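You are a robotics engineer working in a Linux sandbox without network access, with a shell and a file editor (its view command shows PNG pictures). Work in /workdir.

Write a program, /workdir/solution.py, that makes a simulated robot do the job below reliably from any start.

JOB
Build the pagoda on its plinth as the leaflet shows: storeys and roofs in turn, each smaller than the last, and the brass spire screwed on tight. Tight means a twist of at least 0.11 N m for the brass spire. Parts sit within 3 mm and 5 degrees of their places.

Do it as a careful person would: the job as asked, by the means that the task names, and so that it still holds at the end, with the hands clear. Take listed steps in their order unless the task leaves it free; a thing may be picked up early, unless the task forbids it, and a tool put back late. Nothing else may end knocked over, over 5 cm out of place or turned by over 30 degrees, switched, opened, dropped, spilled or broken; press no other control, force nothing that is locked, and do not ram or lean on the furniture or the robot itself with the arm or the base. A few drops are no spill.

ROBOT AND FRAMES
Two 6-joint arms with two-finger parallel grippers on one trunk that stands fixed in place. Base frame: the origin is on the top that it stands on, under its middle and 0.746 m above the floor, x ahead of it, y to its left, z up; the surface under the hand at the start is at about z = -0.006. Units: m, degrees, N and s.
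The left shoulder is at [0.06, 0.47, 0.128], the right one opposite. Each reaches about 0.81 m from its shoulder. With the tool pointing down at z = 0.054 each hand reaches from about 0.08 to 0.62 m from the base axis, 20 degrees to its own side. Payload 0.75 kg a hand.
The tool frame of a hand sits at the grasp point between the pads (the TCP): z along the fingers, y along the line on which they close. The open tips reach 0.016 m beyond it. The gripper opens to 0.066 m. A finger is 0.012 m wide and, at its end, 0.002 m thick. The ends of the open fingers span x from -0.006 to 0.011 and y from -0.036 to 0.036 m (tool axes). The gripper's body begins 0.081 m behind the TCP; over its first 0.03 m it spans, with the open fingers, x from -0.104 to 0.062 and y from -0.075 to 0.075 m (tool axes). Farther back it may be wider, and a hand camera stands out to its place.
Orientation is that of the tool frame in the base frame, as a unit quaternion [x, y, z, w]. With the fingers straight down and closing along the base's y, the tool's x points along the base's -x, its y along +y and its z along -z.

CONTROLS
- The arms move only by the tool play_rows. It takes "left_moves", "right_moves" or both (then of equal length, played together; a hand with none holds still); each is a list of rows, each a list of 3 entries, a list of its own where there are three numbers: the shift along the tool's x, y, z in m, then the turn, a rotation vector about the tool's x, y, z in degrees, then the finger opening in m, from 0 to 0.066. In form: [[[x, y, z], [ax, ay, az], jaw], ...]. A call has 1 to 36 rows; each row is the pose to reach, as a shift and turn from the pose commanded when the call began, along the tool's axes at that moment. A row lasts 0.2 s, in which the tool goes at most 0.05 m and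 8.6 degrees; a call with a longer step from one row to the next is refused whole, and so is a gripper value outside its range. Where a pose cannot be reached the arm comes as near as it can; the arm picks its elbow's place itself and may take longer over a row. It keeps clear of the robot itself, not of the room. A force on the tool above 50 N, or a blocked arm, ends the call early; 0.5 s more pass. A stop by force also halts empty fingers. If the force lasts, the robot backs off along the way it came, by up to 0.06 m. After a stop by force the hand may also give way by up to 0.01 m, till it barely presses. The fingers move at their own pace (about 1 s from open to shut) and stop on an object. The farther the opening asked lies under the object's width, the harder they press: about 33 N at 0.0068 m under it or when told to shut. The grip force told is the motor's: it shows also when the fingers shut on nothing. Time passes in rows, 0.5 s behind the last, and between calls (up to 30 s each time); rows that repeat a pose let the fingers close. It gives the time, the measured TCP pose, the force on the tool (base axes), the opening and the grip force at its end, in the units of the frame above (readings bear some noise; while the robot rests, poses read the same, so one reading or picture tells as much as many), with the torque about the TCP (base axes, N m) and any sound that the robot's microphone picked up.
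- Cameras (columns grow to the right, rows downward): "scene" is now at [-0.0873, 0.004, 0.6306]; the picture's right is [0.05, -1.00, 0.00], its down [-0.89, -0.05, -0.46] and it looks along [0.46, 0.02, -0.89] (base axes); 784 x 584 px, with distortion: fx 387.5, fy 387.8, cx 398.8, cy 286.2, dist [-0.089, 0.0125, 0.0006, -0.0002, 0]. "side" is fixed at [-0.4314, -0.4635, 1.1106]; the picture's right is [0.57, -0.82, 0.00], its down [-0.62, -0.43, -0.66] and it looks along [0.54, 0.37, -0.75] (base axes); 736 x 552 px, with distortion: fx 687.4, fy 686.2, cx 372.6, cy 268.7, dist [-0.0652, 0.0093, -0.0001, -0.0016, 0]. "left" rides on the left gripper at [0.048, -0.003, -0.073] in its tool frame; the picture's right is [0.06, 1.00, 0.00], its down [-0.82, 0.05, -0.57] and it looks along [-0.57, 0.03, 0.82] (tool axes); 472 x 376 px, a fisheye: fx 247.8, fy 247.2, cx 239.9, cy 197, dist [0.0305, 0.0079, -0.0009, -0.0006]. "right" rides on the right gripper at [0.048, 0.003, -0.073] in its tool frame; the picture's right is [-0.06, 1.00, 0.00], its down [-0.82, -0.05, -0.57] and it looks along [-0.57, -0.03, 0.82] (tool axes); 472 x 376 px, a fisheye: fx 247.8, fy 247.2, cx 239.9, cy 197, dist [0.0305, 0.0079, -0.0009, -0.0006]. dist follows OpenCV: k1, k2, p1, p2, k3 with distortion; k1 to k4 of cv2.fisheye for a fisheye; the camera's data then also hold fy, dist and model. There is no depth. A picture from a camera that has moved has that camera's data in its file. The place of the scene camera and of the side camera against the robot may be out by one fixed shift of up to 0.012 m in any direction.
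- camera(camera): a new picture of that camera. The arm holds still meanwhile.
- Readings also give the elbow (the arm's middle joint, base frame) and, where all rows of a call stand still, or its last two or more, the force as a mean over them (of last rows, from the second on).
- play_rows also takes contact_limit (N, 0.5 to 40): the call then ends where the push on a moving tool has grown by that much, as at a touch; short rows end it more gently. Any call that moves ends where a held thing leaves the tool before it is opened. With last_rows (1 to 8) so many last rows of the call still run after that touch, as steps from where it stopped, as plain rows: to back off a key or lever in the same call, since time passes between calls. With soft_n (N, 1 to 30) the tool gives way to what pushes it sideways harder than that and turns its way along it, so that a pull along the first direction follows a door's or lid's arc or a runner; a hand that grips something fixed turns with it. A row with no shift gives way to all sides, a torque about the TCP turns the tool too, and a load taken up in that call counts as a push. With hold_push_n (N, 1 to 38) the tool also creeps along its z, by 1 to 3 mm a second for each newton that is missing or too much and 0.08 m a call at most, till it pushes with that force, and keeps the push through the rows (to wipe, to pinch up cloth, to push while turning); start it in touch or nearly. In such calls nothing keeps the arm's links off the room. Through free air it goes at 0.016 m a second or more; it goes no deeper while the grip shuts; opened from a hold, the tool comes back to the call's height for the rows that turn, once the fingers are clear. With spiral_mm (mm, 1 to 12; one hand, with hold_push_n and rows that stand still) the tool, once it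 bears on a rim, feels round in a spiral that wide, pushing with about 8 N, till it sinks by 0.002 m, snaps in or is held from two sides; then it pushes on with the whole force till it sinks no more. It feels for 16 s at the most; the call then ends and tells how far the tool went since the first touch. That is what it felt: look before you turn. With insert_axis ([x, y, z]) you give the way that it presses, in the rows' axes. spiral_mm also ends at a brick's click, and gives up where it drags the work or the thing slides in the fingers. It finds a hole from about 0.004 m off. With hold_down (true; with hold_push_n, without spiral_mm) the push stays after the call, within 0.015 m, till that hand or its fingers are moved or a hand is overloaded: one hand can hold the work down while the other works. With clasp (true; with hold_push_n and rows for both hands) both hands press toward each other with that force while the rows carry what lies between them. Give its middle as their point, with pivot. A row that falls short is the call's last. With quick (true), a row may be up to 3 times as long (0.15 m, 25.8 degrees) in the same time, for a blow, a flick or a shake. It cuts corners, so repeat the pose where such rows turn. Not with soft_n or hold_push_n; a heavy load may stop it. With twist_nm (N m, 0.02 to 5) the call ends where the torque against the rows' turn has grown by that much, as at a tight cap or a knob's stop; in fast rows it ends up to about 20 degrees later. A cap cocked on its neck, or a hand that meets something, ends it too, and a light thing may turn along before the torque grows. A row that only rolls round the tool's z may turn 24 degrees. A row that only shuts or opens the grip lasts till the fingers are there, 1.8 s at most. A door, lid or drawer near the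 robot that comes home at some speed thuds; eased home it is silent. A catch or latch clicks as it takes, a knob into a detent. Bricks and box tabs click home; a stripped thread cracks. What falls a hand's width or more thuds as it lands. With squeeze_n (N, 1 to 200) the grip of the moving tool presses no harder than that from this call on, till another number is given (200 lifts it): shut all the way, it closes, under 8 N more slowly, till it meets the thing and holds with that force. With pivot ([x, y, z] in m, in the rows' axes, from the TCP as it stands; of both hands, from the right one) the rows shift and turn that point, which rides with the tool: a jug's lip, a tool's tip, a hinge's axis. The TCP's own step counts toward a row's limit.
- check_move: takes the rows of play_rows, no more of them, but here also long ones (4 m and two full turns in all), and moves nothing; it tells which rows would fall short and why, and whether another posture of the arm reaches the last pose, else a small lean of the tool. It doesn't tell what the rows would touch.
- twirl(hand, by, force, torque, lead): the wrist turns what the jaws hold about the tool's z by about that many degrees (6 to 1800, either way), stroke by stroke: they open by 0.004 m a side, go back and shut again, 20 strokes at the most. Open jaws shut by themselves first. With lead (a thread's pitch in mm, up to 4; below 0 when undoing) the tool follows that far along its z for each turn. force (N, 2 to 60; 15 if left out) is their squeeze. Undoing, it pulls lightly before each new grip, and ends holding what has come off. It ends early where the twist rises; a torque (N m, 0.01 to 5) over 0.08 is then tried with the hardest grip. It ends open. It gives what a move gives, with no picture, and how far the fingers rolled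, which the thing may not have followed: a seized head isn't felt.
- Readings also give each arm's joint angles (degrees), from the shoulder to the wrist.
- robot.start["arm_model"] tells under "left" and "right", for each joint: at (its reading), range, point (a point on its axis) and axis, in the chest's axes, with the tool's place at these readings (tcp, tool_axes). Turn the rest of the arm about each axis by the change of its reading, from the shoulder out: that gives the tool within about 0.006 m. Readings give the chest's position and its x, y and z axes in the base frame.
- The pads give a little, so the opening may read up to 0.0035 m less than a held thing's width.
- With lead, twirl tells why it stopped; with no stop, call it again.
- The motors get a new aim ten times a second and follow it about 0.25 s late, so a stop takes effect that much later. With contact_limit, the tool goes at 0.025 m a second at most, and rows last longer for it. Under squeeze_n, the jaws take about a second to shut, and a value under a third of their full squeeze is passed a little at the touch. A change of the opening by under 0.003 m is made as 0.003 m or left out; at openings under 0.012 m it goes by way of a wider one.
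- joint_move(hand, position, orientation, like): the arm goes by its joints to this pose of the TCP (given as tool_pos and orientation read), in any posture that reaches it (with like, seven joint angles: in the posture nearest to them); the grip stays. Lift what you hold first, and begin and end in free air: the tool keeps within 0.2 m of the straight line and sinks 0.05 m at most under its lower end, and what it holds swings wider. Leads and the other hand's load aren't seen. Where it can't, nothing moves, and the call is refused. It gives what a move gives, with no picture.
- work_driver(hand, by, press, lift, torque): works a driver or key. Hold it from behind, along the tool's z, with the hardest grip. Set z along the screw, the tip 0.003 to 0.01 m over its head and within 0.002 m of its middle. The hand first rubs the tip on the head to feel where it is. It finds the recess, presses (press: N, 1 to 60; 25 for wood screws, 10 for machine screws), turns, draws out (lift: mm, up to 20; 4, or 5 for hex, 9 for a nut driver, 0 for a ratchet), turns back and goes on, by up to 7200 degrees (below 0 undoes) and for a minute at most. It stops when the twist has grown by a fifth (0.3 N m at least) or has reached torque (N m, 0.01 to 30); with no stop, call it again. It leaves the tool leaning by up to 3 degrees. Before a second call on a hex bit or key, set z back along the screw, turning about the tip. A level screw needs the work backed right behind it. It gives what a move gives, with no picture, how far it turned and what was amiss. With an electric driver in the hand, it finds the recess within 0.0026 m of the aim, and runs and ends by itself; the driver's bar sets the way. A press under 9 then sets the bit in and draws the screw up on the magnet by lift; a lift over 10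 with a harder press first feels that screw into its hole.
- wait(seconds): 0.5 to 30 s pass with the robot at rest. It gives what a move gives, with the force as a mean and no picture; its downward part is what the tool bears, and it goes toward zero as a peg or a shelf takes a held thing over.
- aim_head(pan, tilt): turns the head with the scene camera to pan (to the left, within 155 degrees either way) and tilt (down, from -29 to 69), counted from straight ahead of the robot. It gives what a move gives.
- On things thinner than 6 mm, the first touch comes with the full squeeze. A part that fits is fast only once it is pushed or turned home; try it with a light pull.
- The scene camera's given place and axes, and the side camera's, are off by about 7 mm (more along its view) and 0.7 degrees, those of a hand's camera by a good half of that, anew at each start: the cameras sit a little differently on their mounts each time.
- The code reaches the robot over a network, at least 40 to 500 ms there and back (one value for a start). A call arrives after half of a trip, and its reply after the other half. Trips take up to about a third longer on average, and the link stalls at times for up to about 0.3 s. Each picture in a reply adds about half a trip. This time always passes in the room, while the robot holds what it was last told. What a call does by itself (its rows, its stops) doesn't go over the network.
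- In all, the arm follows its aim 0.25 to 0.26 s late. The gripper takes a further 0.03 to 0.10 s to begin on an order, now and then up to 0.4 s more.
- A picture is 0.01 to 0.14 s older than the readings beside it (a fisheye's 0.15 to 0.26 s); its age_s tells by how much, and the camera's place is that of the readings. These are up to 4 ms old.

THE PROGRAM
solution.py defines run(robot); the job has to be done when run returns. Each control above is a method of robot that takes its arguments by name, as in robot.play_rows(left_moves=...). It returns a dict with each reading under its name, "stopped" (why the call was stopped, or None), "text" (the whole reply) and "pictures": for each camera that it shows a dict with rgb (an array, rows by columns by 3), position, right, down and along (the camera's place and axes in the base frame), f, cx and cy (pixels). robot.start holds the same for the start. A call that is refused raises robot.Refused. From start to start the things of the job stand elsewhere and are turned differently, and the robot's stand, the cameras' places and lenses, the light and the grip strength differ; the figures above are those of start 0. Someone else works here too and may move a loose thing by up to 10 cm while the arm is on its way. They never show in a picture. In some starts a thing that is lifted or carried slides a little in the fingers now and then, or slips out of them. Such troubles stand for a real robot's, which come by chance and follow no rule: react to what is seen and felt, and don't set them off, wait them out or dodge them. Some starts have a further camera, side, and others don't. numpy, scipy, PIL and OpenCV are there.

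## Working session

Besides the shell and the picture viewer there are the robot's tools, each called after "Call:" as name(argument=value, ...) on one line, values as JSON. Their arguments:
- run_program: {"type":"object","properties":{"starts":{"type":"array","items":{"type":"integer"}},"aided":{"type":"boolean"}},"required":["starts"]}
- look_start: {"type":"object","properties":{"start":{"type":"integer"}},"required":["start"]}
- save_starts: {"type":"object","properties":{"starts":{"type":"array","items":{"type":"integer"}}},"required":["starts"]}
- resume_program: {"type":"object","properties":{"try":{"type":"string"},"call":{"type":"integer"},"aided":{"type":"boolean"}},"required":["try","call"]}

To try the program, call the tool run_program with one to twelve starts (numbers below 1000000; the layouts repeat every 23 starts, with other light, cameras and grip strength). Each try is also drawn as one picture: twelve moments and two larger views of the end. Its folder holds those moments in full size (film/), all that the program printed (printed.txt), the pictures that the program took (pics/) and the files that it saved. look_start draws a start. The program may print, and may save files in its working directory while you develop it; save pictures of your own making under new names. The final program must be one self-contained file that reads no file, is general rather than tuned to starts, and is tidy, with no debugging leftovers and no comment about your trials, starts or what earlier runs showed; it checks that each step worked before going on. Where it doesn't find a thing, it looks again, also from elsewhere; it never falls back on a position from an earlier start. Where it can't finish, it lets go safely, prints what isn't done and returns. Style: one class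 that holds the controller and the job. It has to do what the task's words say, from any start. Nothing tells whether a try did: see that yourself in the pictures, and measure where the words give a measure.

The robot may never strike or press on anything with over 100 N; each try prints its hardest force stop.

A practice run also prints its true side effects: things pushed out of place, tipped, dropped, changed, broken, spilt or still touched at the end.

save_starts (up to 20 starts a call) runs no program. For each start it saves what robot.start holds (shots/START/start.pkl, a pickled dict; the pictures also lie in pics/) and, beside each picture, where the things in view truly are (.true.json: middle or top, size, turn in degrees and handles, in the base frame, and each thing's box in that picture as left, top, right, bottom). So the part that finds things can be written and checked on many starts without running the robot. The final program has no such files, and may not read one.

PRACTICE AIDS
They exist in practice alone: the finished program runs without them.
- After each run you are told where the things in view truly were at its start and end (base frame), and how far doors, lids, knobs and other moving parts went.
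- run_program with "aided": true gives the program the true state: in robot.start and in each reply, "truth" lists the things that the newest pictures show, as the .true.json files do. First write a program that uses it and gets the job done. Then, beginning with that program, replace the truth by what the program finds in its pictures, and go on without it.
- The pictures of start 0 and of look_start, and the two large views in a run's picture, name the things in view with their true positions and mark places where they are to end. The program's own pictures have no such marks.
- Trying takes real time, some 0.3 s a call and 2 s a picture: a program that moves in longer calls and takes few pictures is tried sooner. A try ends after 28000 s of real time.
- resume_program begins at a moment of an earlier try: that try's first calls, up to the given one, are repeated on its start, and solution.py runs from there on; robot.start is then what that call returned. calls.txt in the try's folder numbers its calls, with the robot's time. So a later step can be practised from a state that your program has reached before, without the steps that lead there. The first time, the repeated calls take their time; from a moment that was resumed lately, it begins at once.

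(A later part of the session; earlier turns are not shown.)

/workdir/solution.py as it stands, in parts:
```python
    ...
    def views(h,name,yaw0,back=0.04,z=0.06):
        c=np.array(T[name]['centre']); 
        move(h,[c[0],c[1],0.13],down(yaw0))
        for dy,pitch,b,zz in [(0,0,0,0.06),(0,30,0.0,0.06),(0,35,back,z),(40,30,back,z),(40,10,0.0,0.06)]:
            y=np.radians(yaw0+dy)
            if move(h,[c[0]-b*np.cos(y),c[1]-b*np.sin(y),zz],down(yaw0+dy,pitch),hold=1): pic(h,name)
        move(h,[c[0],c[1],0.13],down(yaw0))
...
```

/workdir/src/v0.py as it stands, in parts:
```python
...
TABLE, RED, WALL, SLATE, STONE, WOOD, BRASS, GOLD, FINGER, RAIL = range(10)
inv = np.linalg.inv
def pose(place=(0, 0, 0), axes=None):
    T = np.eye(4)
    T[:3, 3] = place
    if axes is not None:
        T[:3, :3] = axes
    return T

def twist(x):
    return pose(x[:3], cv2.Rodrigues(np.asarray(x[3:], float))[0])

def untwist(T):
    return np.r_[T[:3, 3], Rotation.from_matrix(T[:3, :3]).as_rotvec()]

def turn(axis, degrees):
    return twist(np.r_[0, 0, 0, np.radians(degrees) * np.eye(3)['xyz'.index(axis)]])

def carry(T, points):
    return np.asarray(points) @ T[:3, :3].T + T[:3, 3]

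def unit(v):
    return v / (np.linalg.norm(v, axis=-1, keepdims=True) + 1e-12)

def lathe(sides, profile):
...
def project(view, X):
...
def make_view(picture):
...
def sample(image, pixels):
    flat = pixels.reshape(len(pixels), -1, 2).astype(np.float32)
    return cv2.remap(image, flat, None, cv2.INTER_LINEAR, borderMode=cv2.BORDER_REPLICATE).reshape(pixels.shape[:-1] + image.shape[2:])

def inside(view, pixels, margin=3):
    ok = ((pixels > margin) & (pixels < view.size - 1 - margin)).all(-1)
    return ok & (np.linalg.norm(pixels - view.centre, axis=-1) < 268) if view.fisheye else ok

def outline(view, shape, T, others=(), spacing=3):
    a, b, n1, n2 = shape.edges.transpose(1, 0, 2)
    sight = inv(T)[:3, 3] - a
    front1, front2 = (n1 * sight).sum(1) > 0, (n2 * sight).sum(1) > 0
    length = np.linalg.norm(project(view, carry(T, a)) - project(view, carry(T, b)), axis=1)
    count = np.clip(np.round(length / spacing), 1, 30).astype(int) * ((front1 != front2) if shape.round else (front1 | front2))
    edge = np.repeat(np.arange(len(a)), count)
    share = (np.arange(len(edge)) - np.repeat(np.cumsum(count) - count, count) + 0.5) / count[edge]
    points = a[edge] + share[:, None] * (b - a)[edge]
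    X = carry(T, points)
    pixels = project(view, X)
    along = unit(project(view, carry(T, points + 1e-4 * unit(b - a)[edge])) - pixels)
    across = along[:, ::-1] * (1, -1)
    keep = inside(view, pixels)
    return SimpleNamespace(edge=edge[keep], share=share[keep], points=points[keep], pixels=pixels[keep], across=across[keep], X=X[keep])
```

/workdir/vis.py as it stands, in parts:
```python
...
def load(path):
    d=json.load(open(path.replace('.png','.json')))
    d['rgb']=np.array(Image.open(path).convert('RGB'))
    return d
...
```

```bash
cd /workdir && cat kin.py && cat fing.py && cat geo.py && cat geo4.py && cat col.py && cat vis.py && cat solution.py
```

```text
import numpy as np
from scipy.spatial.transform import Rotation as Rot
def down(yaw=0,pitch=0):
    return (Rot.from_euler('z',yaw,degrees=True)*Rot.from_euler('y',-pitch,degrees=True)*Rot.from_quat([0,1,0,0])).as_matrix()
def rz(a): c,s=np.cos(a),np.sin(a); return np.array([[c,-s,0],[s,c,0],[0,0,1]])
def ry(a): c,s=np.cos(a),np.sin(a); return np.array([[c,0,s],[0,1,0],[-s,0,c]])
L1=np.hypot(.3,.06);A1=np.arctan2(.06,.3);L2=.3;L3=.1998
SH={'left':np.array([.06,.47,.1278]),'right':np.array([.06,-.47,.1278])}
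def fk(h,q):
    R=rz(q[0]); p=SH[h]+R@ry(q[1]+A1)@[0,0,L1]
    R=R@ry(q[1]+q[2]); p=p+R@[0,0,L2]
    R=R@rz(q[3])@ry(q[4])@rz(q[5])
    return p+R@[0,0,L3],R
def ik(h,p,R):
    w=p-R[:,2]*L3-SH[h]
    q0=np.arctan2(w[1],w[0]); r=np.hypot(w[0],w[1]); d=np.linalg.norm(w)
    c=(d*d-L1*L1-L2*L2)/(2*L1*L2)
    if abs(c)>1: return None
    e=np.arccos(c)
    a=np.arctan2(r,w[2])-np.arctan2(L2*np.sin(e),L1+L2*np.cos(e))
    q1=a-A1;q2=e+A1
    M=(rz(q0)@ry(q1+q2)).T@R
    return np.array([q0,q1,q2,np.arctan2(M[1,2],M[0,2]),np.arccos(M[2,2]),np.arctan2(M[2,1],-M[2,0])])
if __name__=='__main__':
    import pickle
    for s in range(4):
        d=pickle.load(open(f'shots/{s}/start.pkl','rb'))
        for h in SH:
            print(np.round(np.degrees(ik(h,np.array(d[h+'_tool_pos']),Rot.from_quat(d[h+'_orientation']).as_matrix())),2),d['arm_model'][h]['at'])
from geo import *
from scipy.ndimage import map_coordinates, gaussian_filter
P=getpics('runs/006_start0')
obs=[];cams=[]
for s in range(23):
    d=pickle.load(open(f'shots/{s}/start.pkl','rb'))
    for h in ('left','right'):
        M=inv(tool(d,h))@campose(d['pictures'][h]); cams.append(M); obs.append((len(cams)-1,d['pictures'][h],0.066))
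C=np.array(cams);print('given',C[0::2,:3,3].mean(0)*1e3,C[0::2,:3,3].std(0)*1e3,C[1::2,:3,3].mean(0)*1e3,C[1::2,:3,3].std(0)*1e3,np.degrees(C[0::2,:3,:3].std(0)).max())
print(set((o[1]['f'],o[1]['cx'],o[1]['cy']) for o in obs))
for x in P[44:52]: obs.append((0 if x['h']=='left' else 1,x['p'],x['r'][x['h']+'_finger_gap']))
M=cams[1];p=P[44]['p']
def line(a,b):
    d=rays(p,a)@M[:3,:3].T; e=rays(p,b)@M[:3,:3].T; n=np.cross(*e); o1=M[:3,3]+[0,.033,0]+[0,.0006,0];o2=M[:3,3]+[0,.01755,0]+[0,.0006,0]
    return [(o1+k*((o2-o1)@n)/(k@n))*[1,-1,1] for k in d]
segs=[[[9.55,.27,18.97],[-.67,.63,20.05]],[[-.67,.63,20.05],[-26.6,7.9,-48.7]],
 np.array(line([(162,148),(50,193.5)],[(198,145),(95,188.5)]))*1e3,
 np.array(line([(77,249),(38,251)],[(132,251),(98,255)]))*1e3,
 np.array(line([(68,310),(32,273)],[(110,301),(92,277)]))*1e3]
segs=np.array(segs)/1e3;print(segs*1e3)
def samples(segs,gap):
    out=[];T=[];ids=[]
    for s in (-1,1):
        for k,(a,b) in enumerate(segs):
            t=np.linspace(.2,.8,3) if k==0 else np.linspace(.06,.92,14) if k<3 else np.linspace(.2,.8,6)
            X=(a+t[:,None]*(b-a)+[0,gap/2,0])*[1,s,1];out.append(X);T.append(np.tile((b-a)*[1,s,1],(len(t),1)));ids+= [(k,s)]*len(t)
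    return np.vstack(out),np.vstack(T),np.array(ids)
SIGN=np.array([1,1,-1,1,-1])
def measure(p,M,gap,segs,R):
    X,T,ids=samples(segs,gap);Mi=inv(M)
    uv=project(p,app(Mi,X));t=project(p,app(Mi,X+T*.01))-uv;t/=np.linalg.norm(t,axis=1)[:,None]
    n=np.c_[t[:,1],-t[:,0]]*(SIGN[ids[:,0]]*-ids[:,1])[:,None]
    if 'g' not in p: p['g']=gaussian_filter(p['rgb'].astype(float).mean(2),.7)
    s=np.arange(-R,R+.01,.25)
    Q=uv[:,None]+s[:,None]*n[:,None]
    I=sum(map_coordinates(p['g'],[Q[...,1]+w*t[:,1:2],Q[...,0]+w*t[:,:1]],order=1,mode='nearest') for w in (-1,0,1))/3
    G=I[:,4:]-I[:,:-4];s=s[2:-2]
    k=np.argmax(G/(I[:,:-4]+20),1); w=np.maximum(G,0)**2*(np.abs(s-s[k][:,None])<2); off=(w*s).sum(1)/(w.sum(1)+1e-9)
    ok=(G.max(1)>6)&(uv[:,0]>3)&(uv[:,0]<468)&(uv[:,1]<372)
    if gap<.045: ok&=~((ids[:,0]==2)&(np.arange(len(ok))%43>24))&(ids[:,0]<3)
    return uv+off[:,None]*n,n,ok
def res(p,M,gap,segs,m):
    X,_,_=samples(segs,gap);return ((project(p,app(inv(M),X))-m[0])*m[1]).sum(1)*m[2]
dx=np.zeros((46,6));ds=np.zeros(30)
sig=np.array([.0025]*3+[np.radians(.3)]*3)
for R in (18,12,6,3,2.5,2.5):
    S=segs+ds.reshape(5,2,3)
    ms=[measure(p,cams[c]@twist(dx[c]),g,S,R) for c,p,g in obs]
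    for it in range(4):
        S=segs+ds.reshape(5,2,3);H=np.zeros((306,306));b=np.zeros(306);allr=[]
        for (c,p,g),m in zip(obs,ms):
            r=res(p,cams[c]@twist(dx[c]),g,S,m);J=np.zeros((len(r),306));allr.append(r[m[2]])
            for j in range(6): J[:,c*6+j]=(res(p,cams[c]@twist(dx[c]+np.eye(6)[j]*1e-6),g,S,m)-r)/1e-6
            for j in range(30): J[:,276+j]=(res(p,cams[c]@twist(dx[c]),g,S+np.eye(30)[j].reshape(5,2,3)*1e-6,m)-r)/1e-6
            sc=R/8;w=1/(1+(r/sc)**2)/max(sc,.4)**2;H+=J.T@(J*w[:,None]);b+=J.T@(w*r)
        pr=np.r_[np.tile(1/sig**2,46),np.ones(30)/(.004 if R<10 else .0003)**2];x=np.r_[dx.ravel(),ds]
        x-=np.linalg.solve(H+np.diag(pr),b+pr*x);dx=x[:276].reshape(46,6);ds=x[276:]
    print(R,np.median(np.abs(np.concatenate(allr))),len(np.concatenate(allr)))
S=segs+ds.reshape(5,2,3);print((S*1e3).reshape(5,6));print(dx.mean(0)*[1e3,1e3,1e3,57,57,57],dx.std(0)*[1e3,1e3,1e3,57,57,57]);print(dx[:8]*[1e3,1e3,1e3,57,57,57])
print([round(float(np.median(np.abs(r))),2) for r in allr])
pickle.dump((S,[cams[c]@twist(dx[c]) for c in range(46)]),open('fing.pkl','wb'))
ims=[]
for k in (0,3,8,21,50,53):
    c,p,g=obs[k];im=cv2.resize((255*(p['rgb'][120:]/255.)**.6).astype(np.uint8),None,fx=1.6,fy=1.6)
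    for u,v in project(p,app(inv(cams[c]@twist(dx[c])),samples(S,g)[0])): cv2.circle(im,(int(u*1.6+.8),int((v-120)*1.6+.8)),1,(0,255,0),-1)
    ims.append(im)
Image.fromarray(np.vstack([np.hstack(ims[i:i+2]) for i in (0,2,4)])).save('pics/a.jpg',quality=90)
import numpy as np, cv2, pickle
from scipy.spatial.transform import Rotation as Rot
from scipy.optimize import least_squares
from vis import *
np.set_printoptions(suppress=True,linewidth=200,precision=3)
def pose(p=(0,0,0),R=np.eye(3)):
    T=np.eye(4);T[:3,:3]=R;T[:3,3]=p;return T
def twist(x): return pose(x[:3],Rot.from_rotvec(x[3:]).as_matrix())
def app(T,X): return X@T[:3,:3].T+T[:3,3]
inv=np.linalg.inv
def tool(r,h): return pose(r[h+'_tool_pos'],Rot.from_quat(r[h+'_orientation']).as_matrix())
def rz(a): c,s=np.cos(a),np.sin(a); return np.array([[c,-s,0],[s,c,0],[0,0,1]])
def getpics(run):
    log=pickle.load(open(run+'/log.pkl','rb'));out=[];last=None
    for l in log:
        if l[0]=='move': last=l
        else: out.append(dict(h=l[1],tag=l[2],p=l[3]['pictures'][l[1]],r=last[4],truth={t['name']:t for t in l[3]['truth']},cmd=pose(last[2],last[3])))
    return out
if __name__=='__main__':
    P=getpics('runs/006_start0')
    for h in ('left','right'):
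        M=np.array([inv(tool(x['r'],h))@campose(x['p']) for x in P if x['h']==h])
        print(h,M.mean(0)*[1,1,1,1000],M.std(0)[:3,3]*1000,np.degrees(M.std(0)[:3,:3]).max())
    M=M.mean(0);p=P[44]['p']
    def tri(obs):
        def f(X):
            return np.concatenate([project(p,app(inv(M),np.array([X[0],s*(X[1]+g/2),X[2]])))-uv for s,g,uv in obs])
        r=least_squares(f,[0,0,0.]);return r.x*1000,r.fun
    for n,o in dict(A=[(162.5,148),(199,145),(323.5,138.5),(286,139)],B=[(167,168),(201.5,166),(321,159.5),(285.5,160)],C=[(122,345),(167,355),(381,337),(335,348)],
        E=[(77.5,249),(132.5,251),(418,233)],h2=[(61.5,340),(120,352),(440.5,326),(380,343)],h3=[(88,359),(141.5,369.5),(415.5,348.5),(360,362.5)],
        V=[(149,183),(189,181),(340,173),(299,175)],W=[(106,346),(155,353),(397,336),(345,346)],K=[(70,207),(127,203),(421,189),(360,192)],bump=[(8,240),(68,245),None,(422,235)]).items():
        print(n,*tri([(s,g,uv) for (s,g),uv in zip([(-1,.066),(-1,.0351),(1,.066),(1,.0351)],o) if uv]))
exec(open('src/v0.py').read());exec(open('src/v1.py').read())
import pickle,sys
from PIL import Image
from geo import getpics,tool
from geo2 import fmask
np.set_printoptions(suppress=True,linewidth=200,precision=2)
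def draw(v,os,scale=2,h=260):
    im=cv2.resize((255*(v.rgb[:h]/255.)**.7).astype(np.uint8),None,fx=scale,fy=scale,interpolation=cv2.INTER_CUBIC)
    for o in os:
        for u,w in o: cv2.circle(im,(int(round((u+.5)*scale-.5)),int(round((w+.5)*scale-.5))),int(scale>2.5),(0,255,0),-1)
    return im
G=dict(peg=8,pegh=11,cham=2,chamh=2.8,eave=3.7,fas=2,slope=15,d0=27.7,d1=23.75,d2=19.85,d3=13.7,gold0=3.9,gold1=1.6,stud=2.4,studh=9.5,step=47.6,steph=17.8,foot=3,
       Rf=27,e0=0,p0=0,s0=0,sg0=4,sg1=1.5,Ph=30,Sh=29,br=11.5,bh=13,m1=10,mh1=17,m2=6,mh2=20.5,r0=6.8,r4=4.2,z0=23,z4=42.5,jr=3.5,jz=50.5,tip=55)
def peg(g,z,s): return [(g['peg'],z,s),(g['peg'],z+g['pegh']-g['chamh'],WOOD),(g['peg']-g['cham'],z+g['pegh'],WOOD),(0,z+g['pegh'],WOOD)]
def shapes(g):
    o={}
    o['pagoda plinth']=lathe(4,[(65+g['p0'],g['foot'],STONE),(65+g['p0'],g['steph'],STONE),(g['step'],g['steph'],STONE),(g['step'],g['Ph'],STONE)]+peg(g,g['Ph'],STONE))
    for k,n in enumerate(['largest','second largest','second smallest','smallest']):
        w=29-4*k+g['s0'];z=g['Sh']
        o[n+' pagoda storey']=lathe(4,[(w,0,RED),(w,z-g['sg0'],WALL),(w,z-g['sg1'],GOLD),(w,z,WALL)]+peg(g,z,RED))
        w=60-7.5*k+g['e0'];d=g['d%d'%k];z=g['Rf']
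        o[n+' pagoda roof']=lathe(4,[(w,0,SLATE),(w,g['fas'],RAIL),(w,g['eave'],SLATE),(d,g['slope'],SLATE),(d,z-g['gold0'],RAIL),(d,z-g['gold1'],GOLD),(d,z,SLATE)]+(peg(g,z,SLATE) if k<3 else [(g['stud'],z,SLATE),(g['stud'],z+g['studh'],BRASS),(0,z+g['studh'],BRASS)]))
    pr=[(g['br'],0),(g['br'],g['bh']),(g['m1'],g['mh1']),(g['m2'],g['mh2']),(2.5,g['mh2'])]
    for k in range(5):
        r=g['r0']+(g['r4']-g['r0'])*k/4;z=g['z0']+(g['z4']-g['z0'])*k/4;pr+=[(2.5,z-1),(r,z-1),(r,z+1),(2.5,z+1)]
    pr+=[(2,47),(g['jr'],g['jz']),(0.3,g['tip']),(0,g['tip'])]
    o['brass spire']=lathe(20,[(*p,BRASS) for p in pr])
    return o
def truepose(t):
    if 'spire' in t['name']: return pose(t['centre'])@turn('z',t['yaw'])@turn('y',t['tilt'])@pose((0,0,-.0275))
    return pose([*t['centre'][:2],t['foot_top_z'][0]])@turn('z',t['yaw'])
if __name__=='__main__':
    out=pickle.load(open('fits.pkl','rb'));S,cams=pickle.load(open('fing.pkl','rb'));_,Ts=pickle.load(open('geo.pkl','rb'))
    P=getpics('runs/006_start0')
    D=np.diag([.005]*3+[.05]*3)**2;I4=np.eye(4);SH=shapes(G)
    for x in P[34:39]:
        v=make_view(x['p']);M=cams[1];mask=fmask(v,M);v.hidden=mask>0;W=truepose(x['truth'][x['tag']]);T0=inv(tool(x['r'],'right')@M)@W
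        c=[fit(v,[(SH[x['tag']],I4)],turn('x',a)@turn('y',b)@T0,D,reaches=(10,6,3,2)) for a in (-4,-2,0,2,4) for b in (-3,0,3)]
        out.append((x,v,mask,0,W));Ts.append(max(c,key=lambda f:f.score).pose)
    keys=list(G);g=dict(G)
    for rnd in range(10):
        SH=shapes(g);dS=[shapes({**g,k:g[k]+.01}) for k in keys]
        H=np.eye(len(keys))/1.0;b=np.zeros(len(keys));al=[];F=[]
        for i,(x,v,mask,_,W) in enumerate(out):
            n=x['tag'];v.hidden=mask>0;gr=[(SH[n],I4)]
            if rnd==0 and 'roof' in n: Ts[i]=Ts[i]@pose((0,0,-.0037))
            c=[fit(v,gr,Ts[i],D,reaches=(2,2))]
            if rnd in(0,3,6): c+=[fit(v,gr,Ts[i]@twist(np.random.randn(6)*[.002,.002,.002,.03,.03,.02]),D) for _ in range(4)]
            ft=max(c,key=lambda c:c.score);T=Ts[i]=ft.pose;F.append(ft)
            o=outline(v,gr,T);off,stg=edge_candidates(v,o,2);od=stg*np.exp(-.5*(off/.9)**2);k=od.argmax(1);ar=np.arange(len(k));tg=o.pixels+off[ar,k][:,None]*o.across;ww=od[ar,k]*o.weight
            def f(T,sh):
                e=sh.edges[o.edge];return ((project(v,carry(T,e[:,0]+o.share[:,None]*(e[:,1]-e[:,0])))-tg)*o.across).sum(1)
            r=f(T,SH[n]);J=np.array([(f(T@twist(e*1e-6),SH[n])-r)/1e-6 for e in np.eye(6)]).T
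            K=np.array([(f(T,d[n])-r)/.01 for d in dS]).T
            A=np.linalg.solve(J.T@(J*ww[:,None])+np.eye(6)*1,J.T@(K*ww[:,None]));K=K-J@A
            H+=K.T@(K*ww[:,None]);b+=K.T@(ww*r);al.append(ft.score)
        for k in ('e0','p0','s0','br'): j=keys.index(k);H[j,j]+=1e3;b[j]+=1e3*(g[k]-G[k])
        for k,x in zip(keys,-np.linalg.solve(H,b)*1.3): g[k]+=x
        if rnd%9==0: print(np.mean(al).round(3),{k:round(float(g[k]),2) for k in keys})
    print(np.round(al,2));ims=[]
    for i in (2,7,11,16,21,31,39,40,42):
        v=out[i][1];o=project(v,carry(F[i].pose,F[i].rim.points));sc=3.2 if i<39 else 4.5;im=draw(v,[o],sc);c=(o.mean(0)*sc).astype(int);im=np.pad(im,((300,300),(300,300),(0,0)))
        ims.append(im[c[1]+130:c[1]+470,c[0]+40:c[0]+560])
    Image.fromarray(np.vstack([np.hstack(ims[i:i+3]) for i in range(0,9,3)])).save('pics/a.jpg',quality=92)
    pickle.dump((g,Ts),open('geo4.pkl','wb'))
from geo4 import *
import json,glob
G.update(pegh=10,cham=1.8,chamh=2,eave=4.4,fas=3,slope=15.6,Rf=28,studh=9,step=47.5,steph=18.4,foot=3.4,Ph=31,Sh=30,sg0=4.6,sg1=2.5,gold0=4.1,gold1=1.7,bh=13,m1=9.5,mh1=16.5,m2=5.5,mh2=19.5,z0=22,z4=42.3,r0=6.6,r4=4.3,jr=3.7,jz=49.7)
SH=shapes(G);I4=np.eye(4)
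def truth(s):
    th={}
    for f in glob.glob(f'shots/{s}/pics/*.true.json'):
        for t in json.load(open(f))['things']: th[t['name']]=t
    return th
if __name__=='__main__':
  for s in range(23):
    d=pickle.load(open(f'shots/{s}/start.pkl','rb'));th=truth(s)
    v=make_view(d['pictures']['scene']);v.hidden=np.zeros(v.rgb.shape[:2],bool);px={k:[] for k in range(10)};err=[]
    for n,sh in SH.items():
        W=truepose(th[n]);T0=inv(v.pose)@W
        D=np.diag([.01,.01,.002,.01,.01,.03])**2 if 'spire' not in n else np.diag([.01]*3+[.02]*3)**2
        f=max([fit(v,[(sh,I4)],T0,D,start=pose((a,b,0))@T0,reaches=(6,3,2)) for a in(-.008,0,.008) for b in (-.008,0,.008)],key=lambda f:f.score)
        if f.score<.35: continue
        err.append((v.pose@f.pose)[:3,3]-W[:3,3])
        c=project(v,f.pose[:3,3]).astype(int);uv=np.stack(np.meshgrid(np.arange(-55,55),np.arange(-55,55)),-1).reshape(-1,2)+c
        st=cast([(sh,f.pose)],rays(v,uv))[1].reshape(110,110);C=sample(v.smooth,uv.reshape(110,110,2).astype(float))
        for k in px: px[k].append(C[cv2.erode((st==k).astype(np.uint8),np.ones((3,3)))>0])
    o=''
    for k,nm in ((TABLE,'T'),(RED,'R'),(SLATE,'S'),(STONE,'P'),(WOOD,'W'),(BRASS,'B')):
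        a=np.vstack(px[k]);
        if len(a):o+=' %s %4.2f %5.2f %5.2f |'%(nm,*np.median(tint(a),0))
    print('%2d'%s,len(err),o,np.median(err,0)*1e3)
import numpy as np, cv2, json
from PIL import Image
def load(path):
    d=json.load(open(path.replace('.png','.json')))
    d['rgb']=np.array(Image.open(path).convert('RGB'))
    return d
def campose(p):
    R=np.array([p['right'],p['down'],p['along']],float).T
    u,_,v=np.linalg.svd(R); T=np.eye(4);T[:3,:3]=u@v;T[:3,3]=p['position'];return T
def project(p,X):
    k=p['dist']
    if p['model']=='fisheye':
        r=np.hypot(X[...,0],X[...,1])+1e-12; t=np.arctan2(r,X[...,2]);t2=t*t
        s=t*(1+t2*(k[0]+t2*(k[1]+t2*(k[2]+t2*k[3]))))/r
        x,y=X[...,0]*s,X[...,1]*s
    else:
        z=np.maximum(X[...,2],1e-3);a,b=X[...,0]/z,X[...,1]/z;r2=np.minimum(a*a+b*b,4)
        s=1+r2*(k[0]+r2*(k[1]+r2*k[4]))
        x=a*s+2*k[2]*a*b+k[3]*(r2+2*a*a);y=b*s+k[2]*(r2+2*b*b)+2*k[3]*a*b
    return np.stack([p['f']*x+p['cx'],p['fy']*y+p['cy']],-1)
def rays(p,uv):
    K=np.array([[p['f'],0,p['cx']],[0,p['fy'],p['cy']],[0,0,1]]);uv=np.array(uv,float).reshape(-1,1,2)
    n=(cv2.fisheye.undistortPoints if p['model']=='fisheye' else cv2.undistortPoints)(uv,K,np.array(p['dist'],float)).reshape(-1,2)
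    d=np.c_[n,np.ones(len(n))];return d/np.linalg.norm(d,axis=1)[:,None]
def rectify(p,uv,fov,size,flip=True):
    z=rays(p,[uv])[0];x=np.cross([0,1,0],z);x/=np.linalg.norm(x);y=np.cross(z,x)
    f=size[0]/2/np.tan(np.radians(fov/2));s=-1 if flip else 1
    a,b=np.meshgrid(np.arange(size[0])-size[0]/2,np.arange(size[1])-size[1]/2)
    D=s*a[...,None]*x+s*b[...,None]*y+f*z
    m=project(p,D).astype(np.float32)
    return cv2.remap(p['rgb'],m[...,0],m[...,1],cv2.INTER_CUBIC)
import numpy as np
from scipy.spatial.transform import Rotation as Rot
def down(yaw=0,pitch=0):
    return (Rot.from_euler('z',yaw,degrees=True)*Rot.from_euler('y',-pitch,degrees=True)*Rot.from_quat([0,1,0,0])).as_matrix()
def rz(a): c,s=np.cos(a),np.sin(a); return np.array([[c,-s,0],[s,c,0],[0,0,1]])
def ry(a): c,s=np.cos(a),np.sin(a); return np.array([[c,0,s],[0,1,0],[-s,0,c]])
L1=np.hypot(.3,.06);A1=np.arctan2(.06,.3);L2=.3;L3=.1998
SH={'left':np.array([.06,.47,.1278]),'right':np.array([.06,-.47,.1278])}
def fk(h,q):
    R=rz(q[0]); p=SH[h]+R@ry(q[1]+A1)@[0,0,L1]
    R=R@ry(q[1]+q[2]); p=p+R@[0,0,L2]
    R=R@rz(q[3])@ry(q[4])@rz(q[5])
    return p+R@[0,0,L3],R
def ik(h,p,R):
    w=p-R[:,2]*L3-SH[h]
    q0=np.arctan2(w[1],w[0]); r=np.hypot(w[0],w[1]); d=np.linalg.norm(w)
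    c=(d*d-L1*L1-L2*L2)/(2*L1*L2)
    if abs(c)>1: return None
    e=np.arccos(c)
    a=np.arctan2(r,w[2])-np.arctan2(L2*np.sin(e),L1+L2*np.cos(e))
    q1=a-A1;q2=e+A1
    M=(rz(q0)@ry(q1+q2)).T@R
    return np.array([q0,q1,q2,np.arctan2(M[1,2],M[0,2]),np.arccos(M[2,2]),np.arctan2(M[2,1],-M[2,0])])
import pickle
LO=np.radians([-170,-100,14,-170,18,-170]);HI=np.radians([170,66,172,170,122,170])
def run(robot):
    st=robot.start
    cmd={}
    log=[]
    for h in ('left','right'):
        p=np.array(st[h+'_tool_pos']);R=down(0)
        r=robot.joint_move(hand=h,position=list(p),orientation=list(Rot.from_matrix(R).as_quat())); cmd[h]=(p,R)
        print(r['text'][:200],r[h+'_tool_pos']-p)
    def move(h,p,R,jaw=0.066,n=None,hold=0,**kw):
        p0,R0=cmd[h]
        d=R0.T@(np.array(p)-p0); rv=Rot.from_matrix(R0.T@R).as_rotvec(degrees=True)
        n=n or int(max(2,np.ceil(np.linalg.norm(d)/0.03),np.ceil(np.linalg.norm(rv)/7)))
        for k in range(1,n+1):
            q=ik(h,p0+R0@d*k/n,R0@Rot.from_rotvec(rv*k/n,degrees=True).as_matrix())
            if q is None or (q<LO).any() or (q>HI).any(): print('skip',h,p); return None
        rows=[[list(d*k/n),list(rv*k/n),jaw] for k in list(range(1,n+1))+[n]*hold]
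        r=robot.play_rows(**{h+'_moves':rows},**kw)
        cmd[h]=(np.array(p),R)
        log.append(('move',h,p,R,{k:v for k,v in r.items()}))
        return r
    def pic(c,tag):
        r=robot.camera(camera=c); log.append(('pic',c,tag,r))
        return r
    T={t['name']:t for t in st['truth']}
    def views(h,name,yaw0,back=0.04,z=0.06):
        c=np.array(T[name]['centre']); 
        move(h,[c[0],c[1],0.13],down(yaw0))
        for dy,pitch,b,zz in [(0,0,0,0.06),(0,30,0.0,0.06),(0,35,back,z),(40,30,back,z),(40,10,0.0,0.06)]:
            y=np.radians(yaw0+dy)
            if move(h,[c[0]-b*np.cos(y),c[1]-b*np.sin(y),zz],down(yaw0+dy,pitch),hold=1): pic(h,name)
        move(h,[c[0],c[1],0.13],down(yaw0))
    views('left','largest pagoda roof',-16-20)
    views('left','smallest pagoda storey',-11-30)
    views('left','second largest pagoda storey',-73)
    views('left','second smallest pagoda roof',-108)
    move('left',[0.33,0.35,0.2],down(0))
    views('right','pagoda plinth',36,0.06,0.07)
    views('right','second largest pagoda roof',53-40)
    views('right','smallest pagoda roof',-23,0.03)
    views('right','brass spire',0,0.0,0.05)
    views('right','second smallest pagoda storey',25,0.01)
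    for jaw in (0.066,0.05,0.035,0.02,0.0):
        move('right',[0.3,-0.18,0.09],down(25),jaw,hold=5);pic('right','jaw')
        move('left',[0.42,0.2,0.09],down(0),jaw,hold=5);pic('left','jaw')
    pickle.dump(log,open('log.pkl','wb'))
```

View /workdir/start0/pics/000_scene.png

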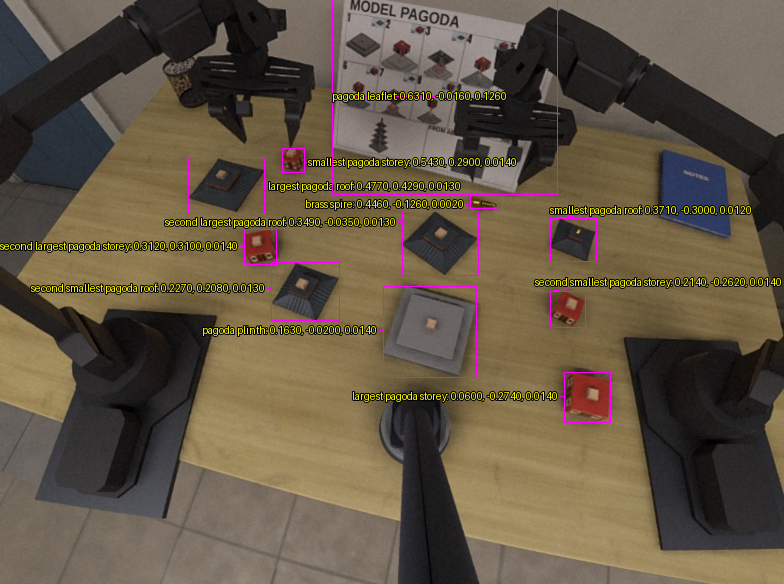

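View /workdir/start0/pics/000_side.png

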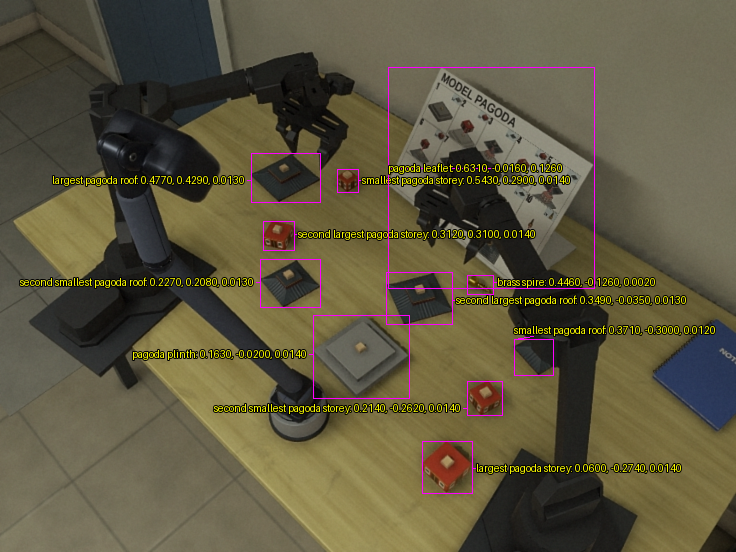

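```bash
cd /workdir && cat geo2.py | head -40 && python3 -c "
import json
d=json.load(open('shots/0/pics/000_scene.true.json'))
for t in d['things']: print(t)
print({k:v for k,v in d.items() if k!='things'})
"; ls runs/006_start0/pics | head -80; cat dump.py
```

```text
exec(open('src/v0.py').read())
import pickle,sys
from PIL import Image
from geo import getpics
np.set_printoptions(suppress=True,linewidth=200,precision=2)
G=dict(peg=8,pegh=10,cham=2,chamh=2,eave=3,slope=19,d0=28,d1=24,d2=20,d3=15,gold0=3,gold1=1,stud=3,studh=9,step=50,steph=18,foot=1,
       S=30,Rf=28,Pl=31,e0=0,p0=0,s0=0)
def peg(g,z,s): return [(g['peg'],z,s),(g['peg'],z+g['pegh']-g['chamh'],WOOD),(g['peg']-g['cham'],z+g['pegh'],WOOD),(0,z+g['pegh'],WOOD)]
def shapes(g):
    o={}
    o['pagoda plinth']=lathe(4,[(65+g['p0'],g['foot'],STONE),(65+g['p0'],g['steph'],STONE),(g['step'],g['steph'],STONE),(g['step'],41-g['pegh'],STONE)]+peg(g,41-g['pegh'],STONE))
    for k,n in enumerate(['largest','second largest','second smallest','smallest']):
        w=29-4*k+g['s0'];z=40-g['pegh']
        o[n+' pagoda storey']=lathe(4,[(w,0,RED),(w,z,WALL)]+peg(g,z,RED))
        w=60-7.5*k+g['e0'];d=g['d%d'%k];z=g['Rf']
        o[n+' pagoda roof']=lathe(4,[(w,0,SLATE),(w,g['eave'],SLATE),(d,g['slope'],SLATE),(d,z-g['gold0'],RAIL),(d,z-g['gold1'],GOLD),(d,z,SLATE)]+(peg(g,z,SLATE) if k<3 else [(g['stud'],z,SLATE),(g['stud'],z+g['studh'],BRASS),(0,z+g['studh'],BRASS)]))
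    return o
def vis_outline(v,sh,T,mask):
    o=outline(v,sh,T)
    d=np.linalg.norm(o.X,axis=1)
    dep=cast([(sh,T)],unit(o.X))[0]
    A=cast([(sh,T)],rays(v,o.pixels+o.across*.8));B=cast([(sh,T)],rays(v,o.pixels-o.across*.8))
    ok=(dep>d-.0006)&(sample(mask,o.pixels[:,None])[:,0]<.01)
    o.sa,o.sb=A[1],B[1];o.fa,o.fb=A[3],B[3]
    for k in vars(o): setattr(o,k,getattr(o,k)[ok])
    return o
def fmask(v,M):
    m=np.zeros(v.rgb.shape[:2],np.float32)
    for s in (-1,1):
        P=np.array([[11,0,18],[-2,-1,18],[-26,6,-52],[-26,30,-60],[40,30,-60],[25,22,-35],[19,21,-27],[10,3,18]])/1e3+[0,.033,0]
        cv2.fillConvexPoly(m,cv2.convexHull(project(v,carry(inv(M),P*[1,s,1])).astype(np.int32)),1)
    return cv2.dilate(m,np.ones((5,5)))
def draw(v,os,scale=2):
    im=cv2.resize((255*(v.rgb[:260]/255.)**.7).astype(np.uint8),None,fx=scale,fy=scale,interpolation=cv2.INTER_CUBIC)
    for o in os:
        for u,w in o.pixels: cv2.circle(im,(int(round((u+.5)*scale-.5)),int(round((w+.5)*scale-.5))),0,(0,255,0),-1)
    return im
def measure(v,o,R):
    s=np.arange(-R-1,R+1.01,.5);t=o.across[:,::-1]*(1,-1)
    I=sum(sample(v.smooth,o.pixels[:,None]+s[:,None]*o.across[:,None]+w*t[:,None]) for w in (-1.5,0,1.5))/3
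{'name': 'pagoda plinth', 'centre': [0.163, -0.02, 0.014], 'size': [0.13, 0.13, 0.041], 'yaw': 166.0, 'tilt': 0, 'foot_top_z': [-0.006, 0.035], 'box': [383, 286, 476, 377]}
{'name': 'largest pagoda storey', 'centre': [0.06, -0.274, 0.014], 'size': [0.058, 0.058, 0.04], 'yaw': 168.0, 'tilt': 0, 'foot_top_z': [-0.006, 0.034], 'box': [564, 372, 610, 422]}
{'name': 'largest pagoda roof', 'centre': [0.477, 0.429, 0.013], 'size': [0.12, 0.12, 0.038], 'yaw': 164.0, 'tilt': 0, 'foot_top_z': [-0.006, 0.032], 'box': [188, 157, 264, 213]}
{'name': 'second largest pagoda storey', 'centre': [0.312, 0.31, 0.014], 'size': [0.05, 0.05, 0.04], 'yaw': 17.0, 'tilt': 0, 'foot_top_z': [-0.006, 0.034], 'box': [244, 229, 276, 264]}
{'name': 'second largest pagoda roof', 'centre': [0.349, -0.035, 0.013], 'size': [0.105, 0.105, 0.038], 'yaw': 53.0, 'tilt': 0, 'foot_top_z': [-0.006, 0.032], 'box': [402, 211, 478, 275]}
{'name': 'second smallest pagoda storey', 'centre': [0.214, -0.262, 0.014], 'size': [0.042, 0.042, 0.04], 'yaw': 155.0, 'tilt': 0, 'foot_top_z': [-0.006, 0.034], 'box': [550, 291, 585, 327]}
{'name': 'second smallest pagoda roof', 'centre': [0.227, 0.208, 0.013], 'size': [0.09, 0.09, 0.038], 'yaw': 72.0, 'tilt': 0, 'foot_top_z': [-0.006, 0.032], 'box': [271, 262, 339, 320]}
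{'name': 'smallest pagoda storey', 'centre': [0.543, 0.29, 0.014], 'size': [0.034, 0.034, 0.04], 'yaw': 79.0, 'tilt': 0, 'foot_top_z': [-0.006, 0.034], 'box': [282, 148, 304, 172]}
{'name': 'smallest pagoda roof', 'centre': [0.371, -0.3, 0.012], 'size': [0.075, 0.075, 0.037], 'yaw': 157.0, 'tilt': 0, 'foot_top_z': [-0.006, 0.031], 'box': [550, 218, 596, 261]}
{'name': 'brass spire', 'centre': [0.446, -0.126, 0.002], 'size': [0.023, 0.023, 0.055], 'yaw': -88.0, 'tilt': 102, 'foot_top_z': [-0.015, 0.019], 'box': [470, 195, 497, 208]}
{'name': 'pagoda leaflet', 'centre': [0.631, -0.016, 0.126], 'size': [0.42, 0.193, 0.265], 'yaw': -106.0, 'tilt': 0, 'foot_top_z': [-0.006, 0.259], 'box': [332, -6, 557, 194]}
{'time_s': 0.0}
000_left.json
000_left.png
000_right.json
000_right.png
000_scene.json
000_scene.png
000_side.json
000_side.png
006_left.json
006_left.png
008_left.json
008_left.png
010_left.json
010_left.png
013_left.json
013_left.png
018_left.json
018_left.png
020_left.json
020_left.png
022_left.json
022_left.png
025_left.json
025_left.png
027_left.json
027_left.png
032_left.json
032_left.png
034_left.json
034_left.png
036_left.json
036_left.png
039_left.json
039_left.png
041_left.json
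041_left.png
046_left.json
046_left.png
048_left.json
048_left.png
050_left.json
050_left.png
053_left.json
053_left.png
055_left.json
055_left.png
061_right.json
061_right.png
064_right.json
064_right.png
066_right.json
066_right.png
068_right.json
068_right.png
071_right.json
071_right.png
076_right.json
076_right.png
078_right.json
078_right.png
080_right.json
080_right.png
083_right.json
083_right.png
085_right.json
085_right.png
090_right.json
090_right.png
092_right.json
092_right.png
094_right.json
094_right.png
097_right.json
097_right.png
099_right.json
099_right.png
104_right.json
104_right.png
106_right.json
106_right.png
import json,pickle,glob
import numpy as np
from PIL import Image, ImageDraw
N=['pagoda plinth','largest pagoda storey','largest pagoda roof','second largest pagoda storey','second largest pagoda roof','second smallest pagoda storey','second smallest pagoda roof','smallest pagoda storey','smallest pagoda roof','brass spire','pagoda leaflet']
for s in range(23):
    d=pickle.load(open(f'shots/{s}/start.pkl','rb'))
    th={}
    for f in glob.glob(f'shots/{s}/pics/*.true.json'):
        for t in json.load(open(f))['things']: th[t['name']]=t
    print(s,len(d['pictures']),' '.join('%5.2f,%5.2f'%tuple(th[n]['centre'][:2]) if n in th else '     -     ' for n in N), [ (n,th[n]['centre'][:2]) for n in th if n not in N], set(th[n]['tilt'] for n in th))
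ims=[Image.open(f'shots/{s}/pics/000_scene.png') for s in range(23)]
for k in range(4):
    M=Image.new('RGB',(784*2,584*3))
    for i,im in enumerate(ims[k*6:k*6+6]): M.paste(im,((i%2)*784,(i//2)*584))
    M.save(f'pics/m{k}.jpg',quality=90)
```

```bash
cd /workdir && rm fits.pkl && python3 - <<'E'
s=open('src/v0.py').read()
s=s[:s.index('def outline(')].rstrip()+'\n'
open('src/v0.py','w').write(s)
E
cat > src/v2.py <<'E'

def peg(z, stuff):
    return [(8, z, stuff), (8, z + 8, WOOD), (6.2, z + 10, WOOD), (0, z + 10, WOOD)]

def make_parts():
    """The parts in building order; sizes in the profiles are mm, as (half width, height, material beneath)."""
    profile = [(65, 3.4, STONE), (65, 18.4, STONE), (47.5, 18.4, STONE), (47.5, 31, STONE)] + peg(31, STONE)
    parts = [SimpleNamespace(name='plinth', stuff=STONE, shape=lathe(4, profile), half=0.065, rise=0.031)]
    for k, deck in enumerate((27.7, 23.75, 19.85, 13.7)):
        wall, eave = 29 - 4 * k, 60 - 7.5 * k
        profile = [(wall, 0, RED), (wall, 25.4, WALL), (wall, 27.5, GOLD), (wall, 30, WALL)] + peg(30, RED)
        parts.append(SimpleNamespace(name=f'storey {k + 1}', stuff=RED, shape=lathe(4, profile), half=wall / 1000,
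                                     rise=0.030, width=wall / 500, tips=0.013))
        profile = [(eave, 0, SLATE), (eave, 3, RAIL), (eave, 4.4, SLATE), (deck, 15.6, SLATE), (deck, 23.9, RAIL),
                   (deck, 26.3, GOLD), (deck, 28, SLATE)]
        profile += peg(28, SLATE) if k < 3 else [(2.4, 28, SLATE), (2.4, 37, BRASS), (0, 37, BRASS)]
        parts.append(SimpleNamespace(name=f'roof {k + 1}', stuff=SLATE, shape=lathe(4, profile), half=eave / 1000,
                                     rise=0.028, width=deck / 500, tips=0.0185))
    profile = [(11.5, 0), (11.5, 13), (9.5, 16.5), (5.5, 19.5), (2.5, 19.5)]
    for r, z in zip(np.linspace(6.6, 4.3, 5), np.linspace(22, 42.3, 5)):
        profile += [(2.5, z - 1), (r, z - 1), (r, z + 1), (2.5, z + 1)]
    profile += [(2, 47), (3.7, 49.7), (0.3, 55), (0, 55)]
    parts.append(SimpleNamespace(name='spire', stuff=BRASS, shape=lathe(20, [(*p, BRASS) for p in profile]), half=0.0115,
                                 rise=0.055, width=0.023, tips=0.003))
    return parts

PARTS = make_parts()
SPIRE = len(PARTS) - 1
OPEN = 0.066
FINGER_EDGES = np.array([[(9.66, 0.03, 16.91), (-0.58, -0.06, 16.83)], [(-0.94, 0.12, 15.31), (-23.74, 6.43, -51.52)],
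                         [(8.32, 1.73, 18.49), (17.69, 21.26, -27.41)], [(10.89, 6.17, -42.69), (18.80, 7.31, -51.12)],
                         [(4.35, 7.69, -54.72), (19.60, 8.00, -54.60)]]) / 1000
FINGER_HULL = np.array([(10.5, -0.3, 17.5), (-1.5, -0.5, 17.5), (-25, 6, -52), (-26, 30, -60), (40, 30, -60), (25, 22, -35),
                        (19, 21, -27), (10, 3, 18)]) / 1000

def finger_mask(view, mount, gap):
    mask = np.zeros(view.rgb.shape[:2], np.uint8)
    for side in (-1, 1):
        corners = project(view, carry(inv(mount), (FINGER_HULL + (0, gap / 2, 0)) * (1, side, 1)))
        cv2.fillConvexPoly(mask, cv2.convexHull(np.round(corners).astype(np.int32)), 1)
    return cv2.dilate(mask, np.ones((3, 3))) > 0

def find_mount(views, nominal):
    """Where a hand's camera truly sits on the tool, from the edges of the open fingers in its pictures."""
    points, runs, signs = [], [], []
    for side in (-1, 1):
        for (a, b), sign, count in zip(FINGER_EDGES, (1, 1, -1, 1, -1), (3, 14, 14, 6, 6)):
            share = np.linspace(0.06, 0.92, count) if count > 6 else np.linspace(0.2, 0.8, count)
            points += list((a + share[:, None] * (b - a) + (0, OPEN / 2, 0)) * (1, side, 1))
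            runs += [(b - a) * (1, side, 1) * 0.01] * count
            signs += [-sign * side] * count
    points, view = np.array(points), views[0]
    seen = lambda mount, X=points: project(view, carry(inv(mount), X))
    across = unit(seen(nominal, points + runs) - seen(nominal))[:, ::-1] * (1, -1) * np.array(signs)[:, None]
    greys = [np.log(v.smooth.mean(2) + 20) for v in views]

    def contrast(pixels, step):
        rise = [sample(g, pixels + step * across) - sample(g, pixels - step * across) for g in greys]
        return np.mean(np.clip(rise, -0.1, 0.5), 0) * inside(view, pixels)

    span = np.arange(-0.012, 0.0121, 0.0008)
    shifts = np.stack(np.meshgrid(span, span, span), -1).reshape(-1, 3)
    scores = contrast(project(view, carry(inv(nominal), points - shifts[:, None])), 2.5).sum(1)
    mount = pose(shifts[scores.argmax()]) @ nominal
    firmness = np.diag([0.004] * 3 + [np.radians(0.3)] * 3) ** 2
    for reach in (5, 3, 2.5, 2.5):
        pixels, s = seen(mount), np.arange(-reach, reach + 0.01, 0.25)[:, None]
        line = pixels + s[..., None] * across
        rise = sum(sample(v.smooth.mean(2), line + 0.5 * across) - sample(v.smooth.mean(2), line - 0.5 * across) for v in views)
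        peak = np.maximum(rise, 0) ** 2 * (np.abs(s - s[rise.argmax(0), 0]) < 2)
        offset = (peak * s).sum(0) / (peak.sum(0) + 1e-9)
        J = np.stack([((seen(mount @ twist(1e-6 * e)) - pixels) * across).sum(1) for e in np.eye(6)], 1) / 1e-6
        x, strayed = np.zeros(6), untwist(inv(nominal) @ mount)
        for _ in range(5):
            weight = (rise.max(0) > 5 * len(views)) * inside(view, pixels) / (0.16 + (offset - J @ x) ** 2)
            x = np.linalg.solve(J.T @ (J * weight[:, None]) + inv(firmness), J.T @ (weight * offset) - inv(firmness) @ strayed)
        mount = mount @ twist(x)
    return mount
E
cat > src/k0.py <<'E'

SHOULDERS = {'left': np.array([0.06, 0.47, 0.1278]), 'right': np.array([0.06, -0.47, 0.1278])}
OTHER = {'left': 'right', 'right': 'left'}
UPPER, CRANK, FORE, HAND = np.hypot(0.3, 0.06), np.arctan2(0.06, 0.3), 0.3, 0.1998
LOWEST, HIGHEST = np.radians([[-168, -98, 24, -165, 18, -168], [168, 65, 170, 165, 122, 168]])

def forward(hand, q):
    """Tool pose of these joint angles."""
    waist, shoulder, elbow, roll, pitch, spin = np.degrees(q)
    T = pose(SHOULDERS[hand]) @ turn('z', waist) @ turn('y', shoulder) @ pose((0.06, 0, 0.3)) @ turn('y', elbow)
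    return T @ pose((0, 0, FORE)) @ turn('z', roll) @ turn('y', pitch) @ turn('z', spin) @ pose((0, 0, HAND))

def solve(hand, T):
    """Joint angles of tool poses (any number of them); not a number where the arm is too short."""
    wrist = T[..., :3, 3] - HAND * T[..., :3, 2] - SHOULDERS[hand]
    waist, out = np.arctan2(wrist[..., 1], wrist[..., 0]), np.hypot(wrist[..., 0], wrist[..., 1])
    cosine = ((wrist ** 2).sum(-1) - UPPER ** 2 - FORE ** 2) / (2 * UPPER * FORE)
    bend = np.arccos(np.where(np.abs(cosine) <= 1, cosine, np.nan))
    lean = np.arctan2(out, wrist[..., 2]) - np.arctan2(FORE * np.sin(bend), UPPER + FORE * np.cos(bend))
    c, s, ca, sa = np.cos(waist), np.sin(waist), np.cos(lean + bend), np.sin(lean + bend)
    M = np.stack([c * ca, s * ca, -sa, -s, c, 0 * c, c * sa, s * sa, ca], -1).reshape(*c.shape, 3, 3) @ T[..., :3, :3]
    return np.stack([waist, lean - CRANK, bend + CRANK, np.arctan2(M[..., 1, 2], M[..., 0, 2]),
                     np.arccos(np.clip(M[..., 2, 2], -1, 1)), np.arctan2(M[..., 2, 1], -M[..., 2, 0])], -1)

def slack(hand, T):
    """Degrees left to the nearest joint limit at each pose; negative out of reach."""
    q = solve(hand, np.asarray(T))
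    return np.nan_to_num(np.degrees(np.minimum(q - LOWEST, HIGHEST - q).min(-1)), nan=-90)

def downward(place, yaw=0, pitch=0):
    return pose(place) @ turn('z', yaw) @ turn('y', 180 - pitch)

def between(a, b, share):
    step = untwist(inv(a) @ b)
    return a @ twist(step * share)

def chain(start, poses, stride=0.04, swing=7.5):
    """The poses with enough between them that no step is longer than stride (m) or swing (degrees)."""
    path = []
    for end in poses:
        step = untwist(inv(start) @ end)
        count = int(max(np.linalg.norm(step[:3]) / stride, np.degrees(np.linalg.norm(step[3:])) / swing)) + 1
        path += [start @ twist(step * k / count) for k in range(1, count + 1)]
        start = end
    return path
E
cat > src/x0.py <<'E'

import pickle
np.set_printoptions(suppress=True,linewidth=200,precision=2)
NAMES=['pagoda plinth']+[n+' pagoda '+k for n in ('largest','second largest','second smallest','smallest') for k in ('storey','roof')]+['brass spire']
def truepose(t):
    if 'spire' in t['name']: return pose(t['centre'])@turn('z',t['yaw'])@turn('y',t['tilt'])@pose((0,0,-.0275))
    return pose([*t['centre'][:2],t['foot_top_z'][0]])@turn('z',t['yaw'])
def toolof(r,h): return pose(r[h+'_tool_pos'],Rotation.from_quat(r[h+'_orientation']).as_matrix())
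def show(T):
    x=untwist(T); return np.r_[x[:3]*1e3,np.degrees(x[3:])]
I4=np.eye(4)
E
cat > lib.py <<'E'
import os
os.environ['OPENBLAS_NUM_THREADS']='1'
for _f in 'v0 v1 v2 v3 k0 k1 x0'.split():
    if os.path.exists(f'/workdir/src/{_f}.py'): exec(compile(open(f'/workdir/src/{_f}.py').read(),_f,'exec'))
import glob,json,sys,time
from PIL import Image
def truth(s):
    th={}
    for f in glob.glob(f'/workdir/shots/{s}/pics/*.true.json'):
        for t in json.load(open(f))['things']: th[t['name']]=t
    return th
def startof(s): return pickle.load(open(f'/workdir/shots/{s}/start.pkl','rb'))
def loadpic(path):
    d=json.load(open(path.replace('.png','.json')));d['rgb']=np.array(Image.open(path).convert('RGB'));return d
def draw(v,os,scale=2,gam=.7):
    im=cv2.resize((255*(v.rgb/255.)**gam).astype(np.uint8),None,fx=scale,fy=scale,interpolation=cv2.INTER_CUBIC)
    for i,o in enumerate(os):
        for u,w in o: cv2.circle(im,(int(round((u+.5)*scale-.5)),int(round((w+.5)*scale-.5))),int(scale>2.5),[(0,255,0),(0,255,255),(255,0,255)][i%3],-1)
    return im
E
cat > t1.py <<'E'
from lib import *
S,cams=pickle.load(open('fing.pkl','rb'))
for s in range(23):
    d=startof(s);o=''
    for i,h in enumerate(('left','right')):
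        v=make_view(d['pictures'][h]);t=time.time();M=find_mount([v],inv(toolof(d,h))@v.pose)
        o+=str(show(inv(cams[2*s+i])@M))
    P=truepose(truth(s)[NAMES[0]]);L=truth(s)['pagoda leaflet']
    print(s,o,'%.2f'%(time.time()-t),np.array([np.linalg.norm((P[:3,3]-SHOULDERS[h])[:2]) for h in SHOULDERS]).round(3).tolist(),L['centre'][:2],L['yaw'])
q=np.radians([10,5,80,20,60,30]);print(np.degrees(solve('left',forward('left',q))),slack('left',[forward('left',q)]*2))
E
python3 t1.py
```

```text
0 [ 0.29 -0.08 -0.12 -0.06 -0.14  0.01][-0.33 -0.05 -0.04 -0.04  0.11 -0.03] 0.46 [0.501, 0.462] [0.631, -0.016] -106.0Traceback (most recent call last):
  File "/workdir/t1.py", line 8, in <module>
    P=truepose(truth(s)[NAMES[0]]);L=truth(s)['pagoda leaflet']
                                     ~~~~~~~~^^^^^^^^^^^^^^^^^^
KeyError: 'pagoda leaflet'
```

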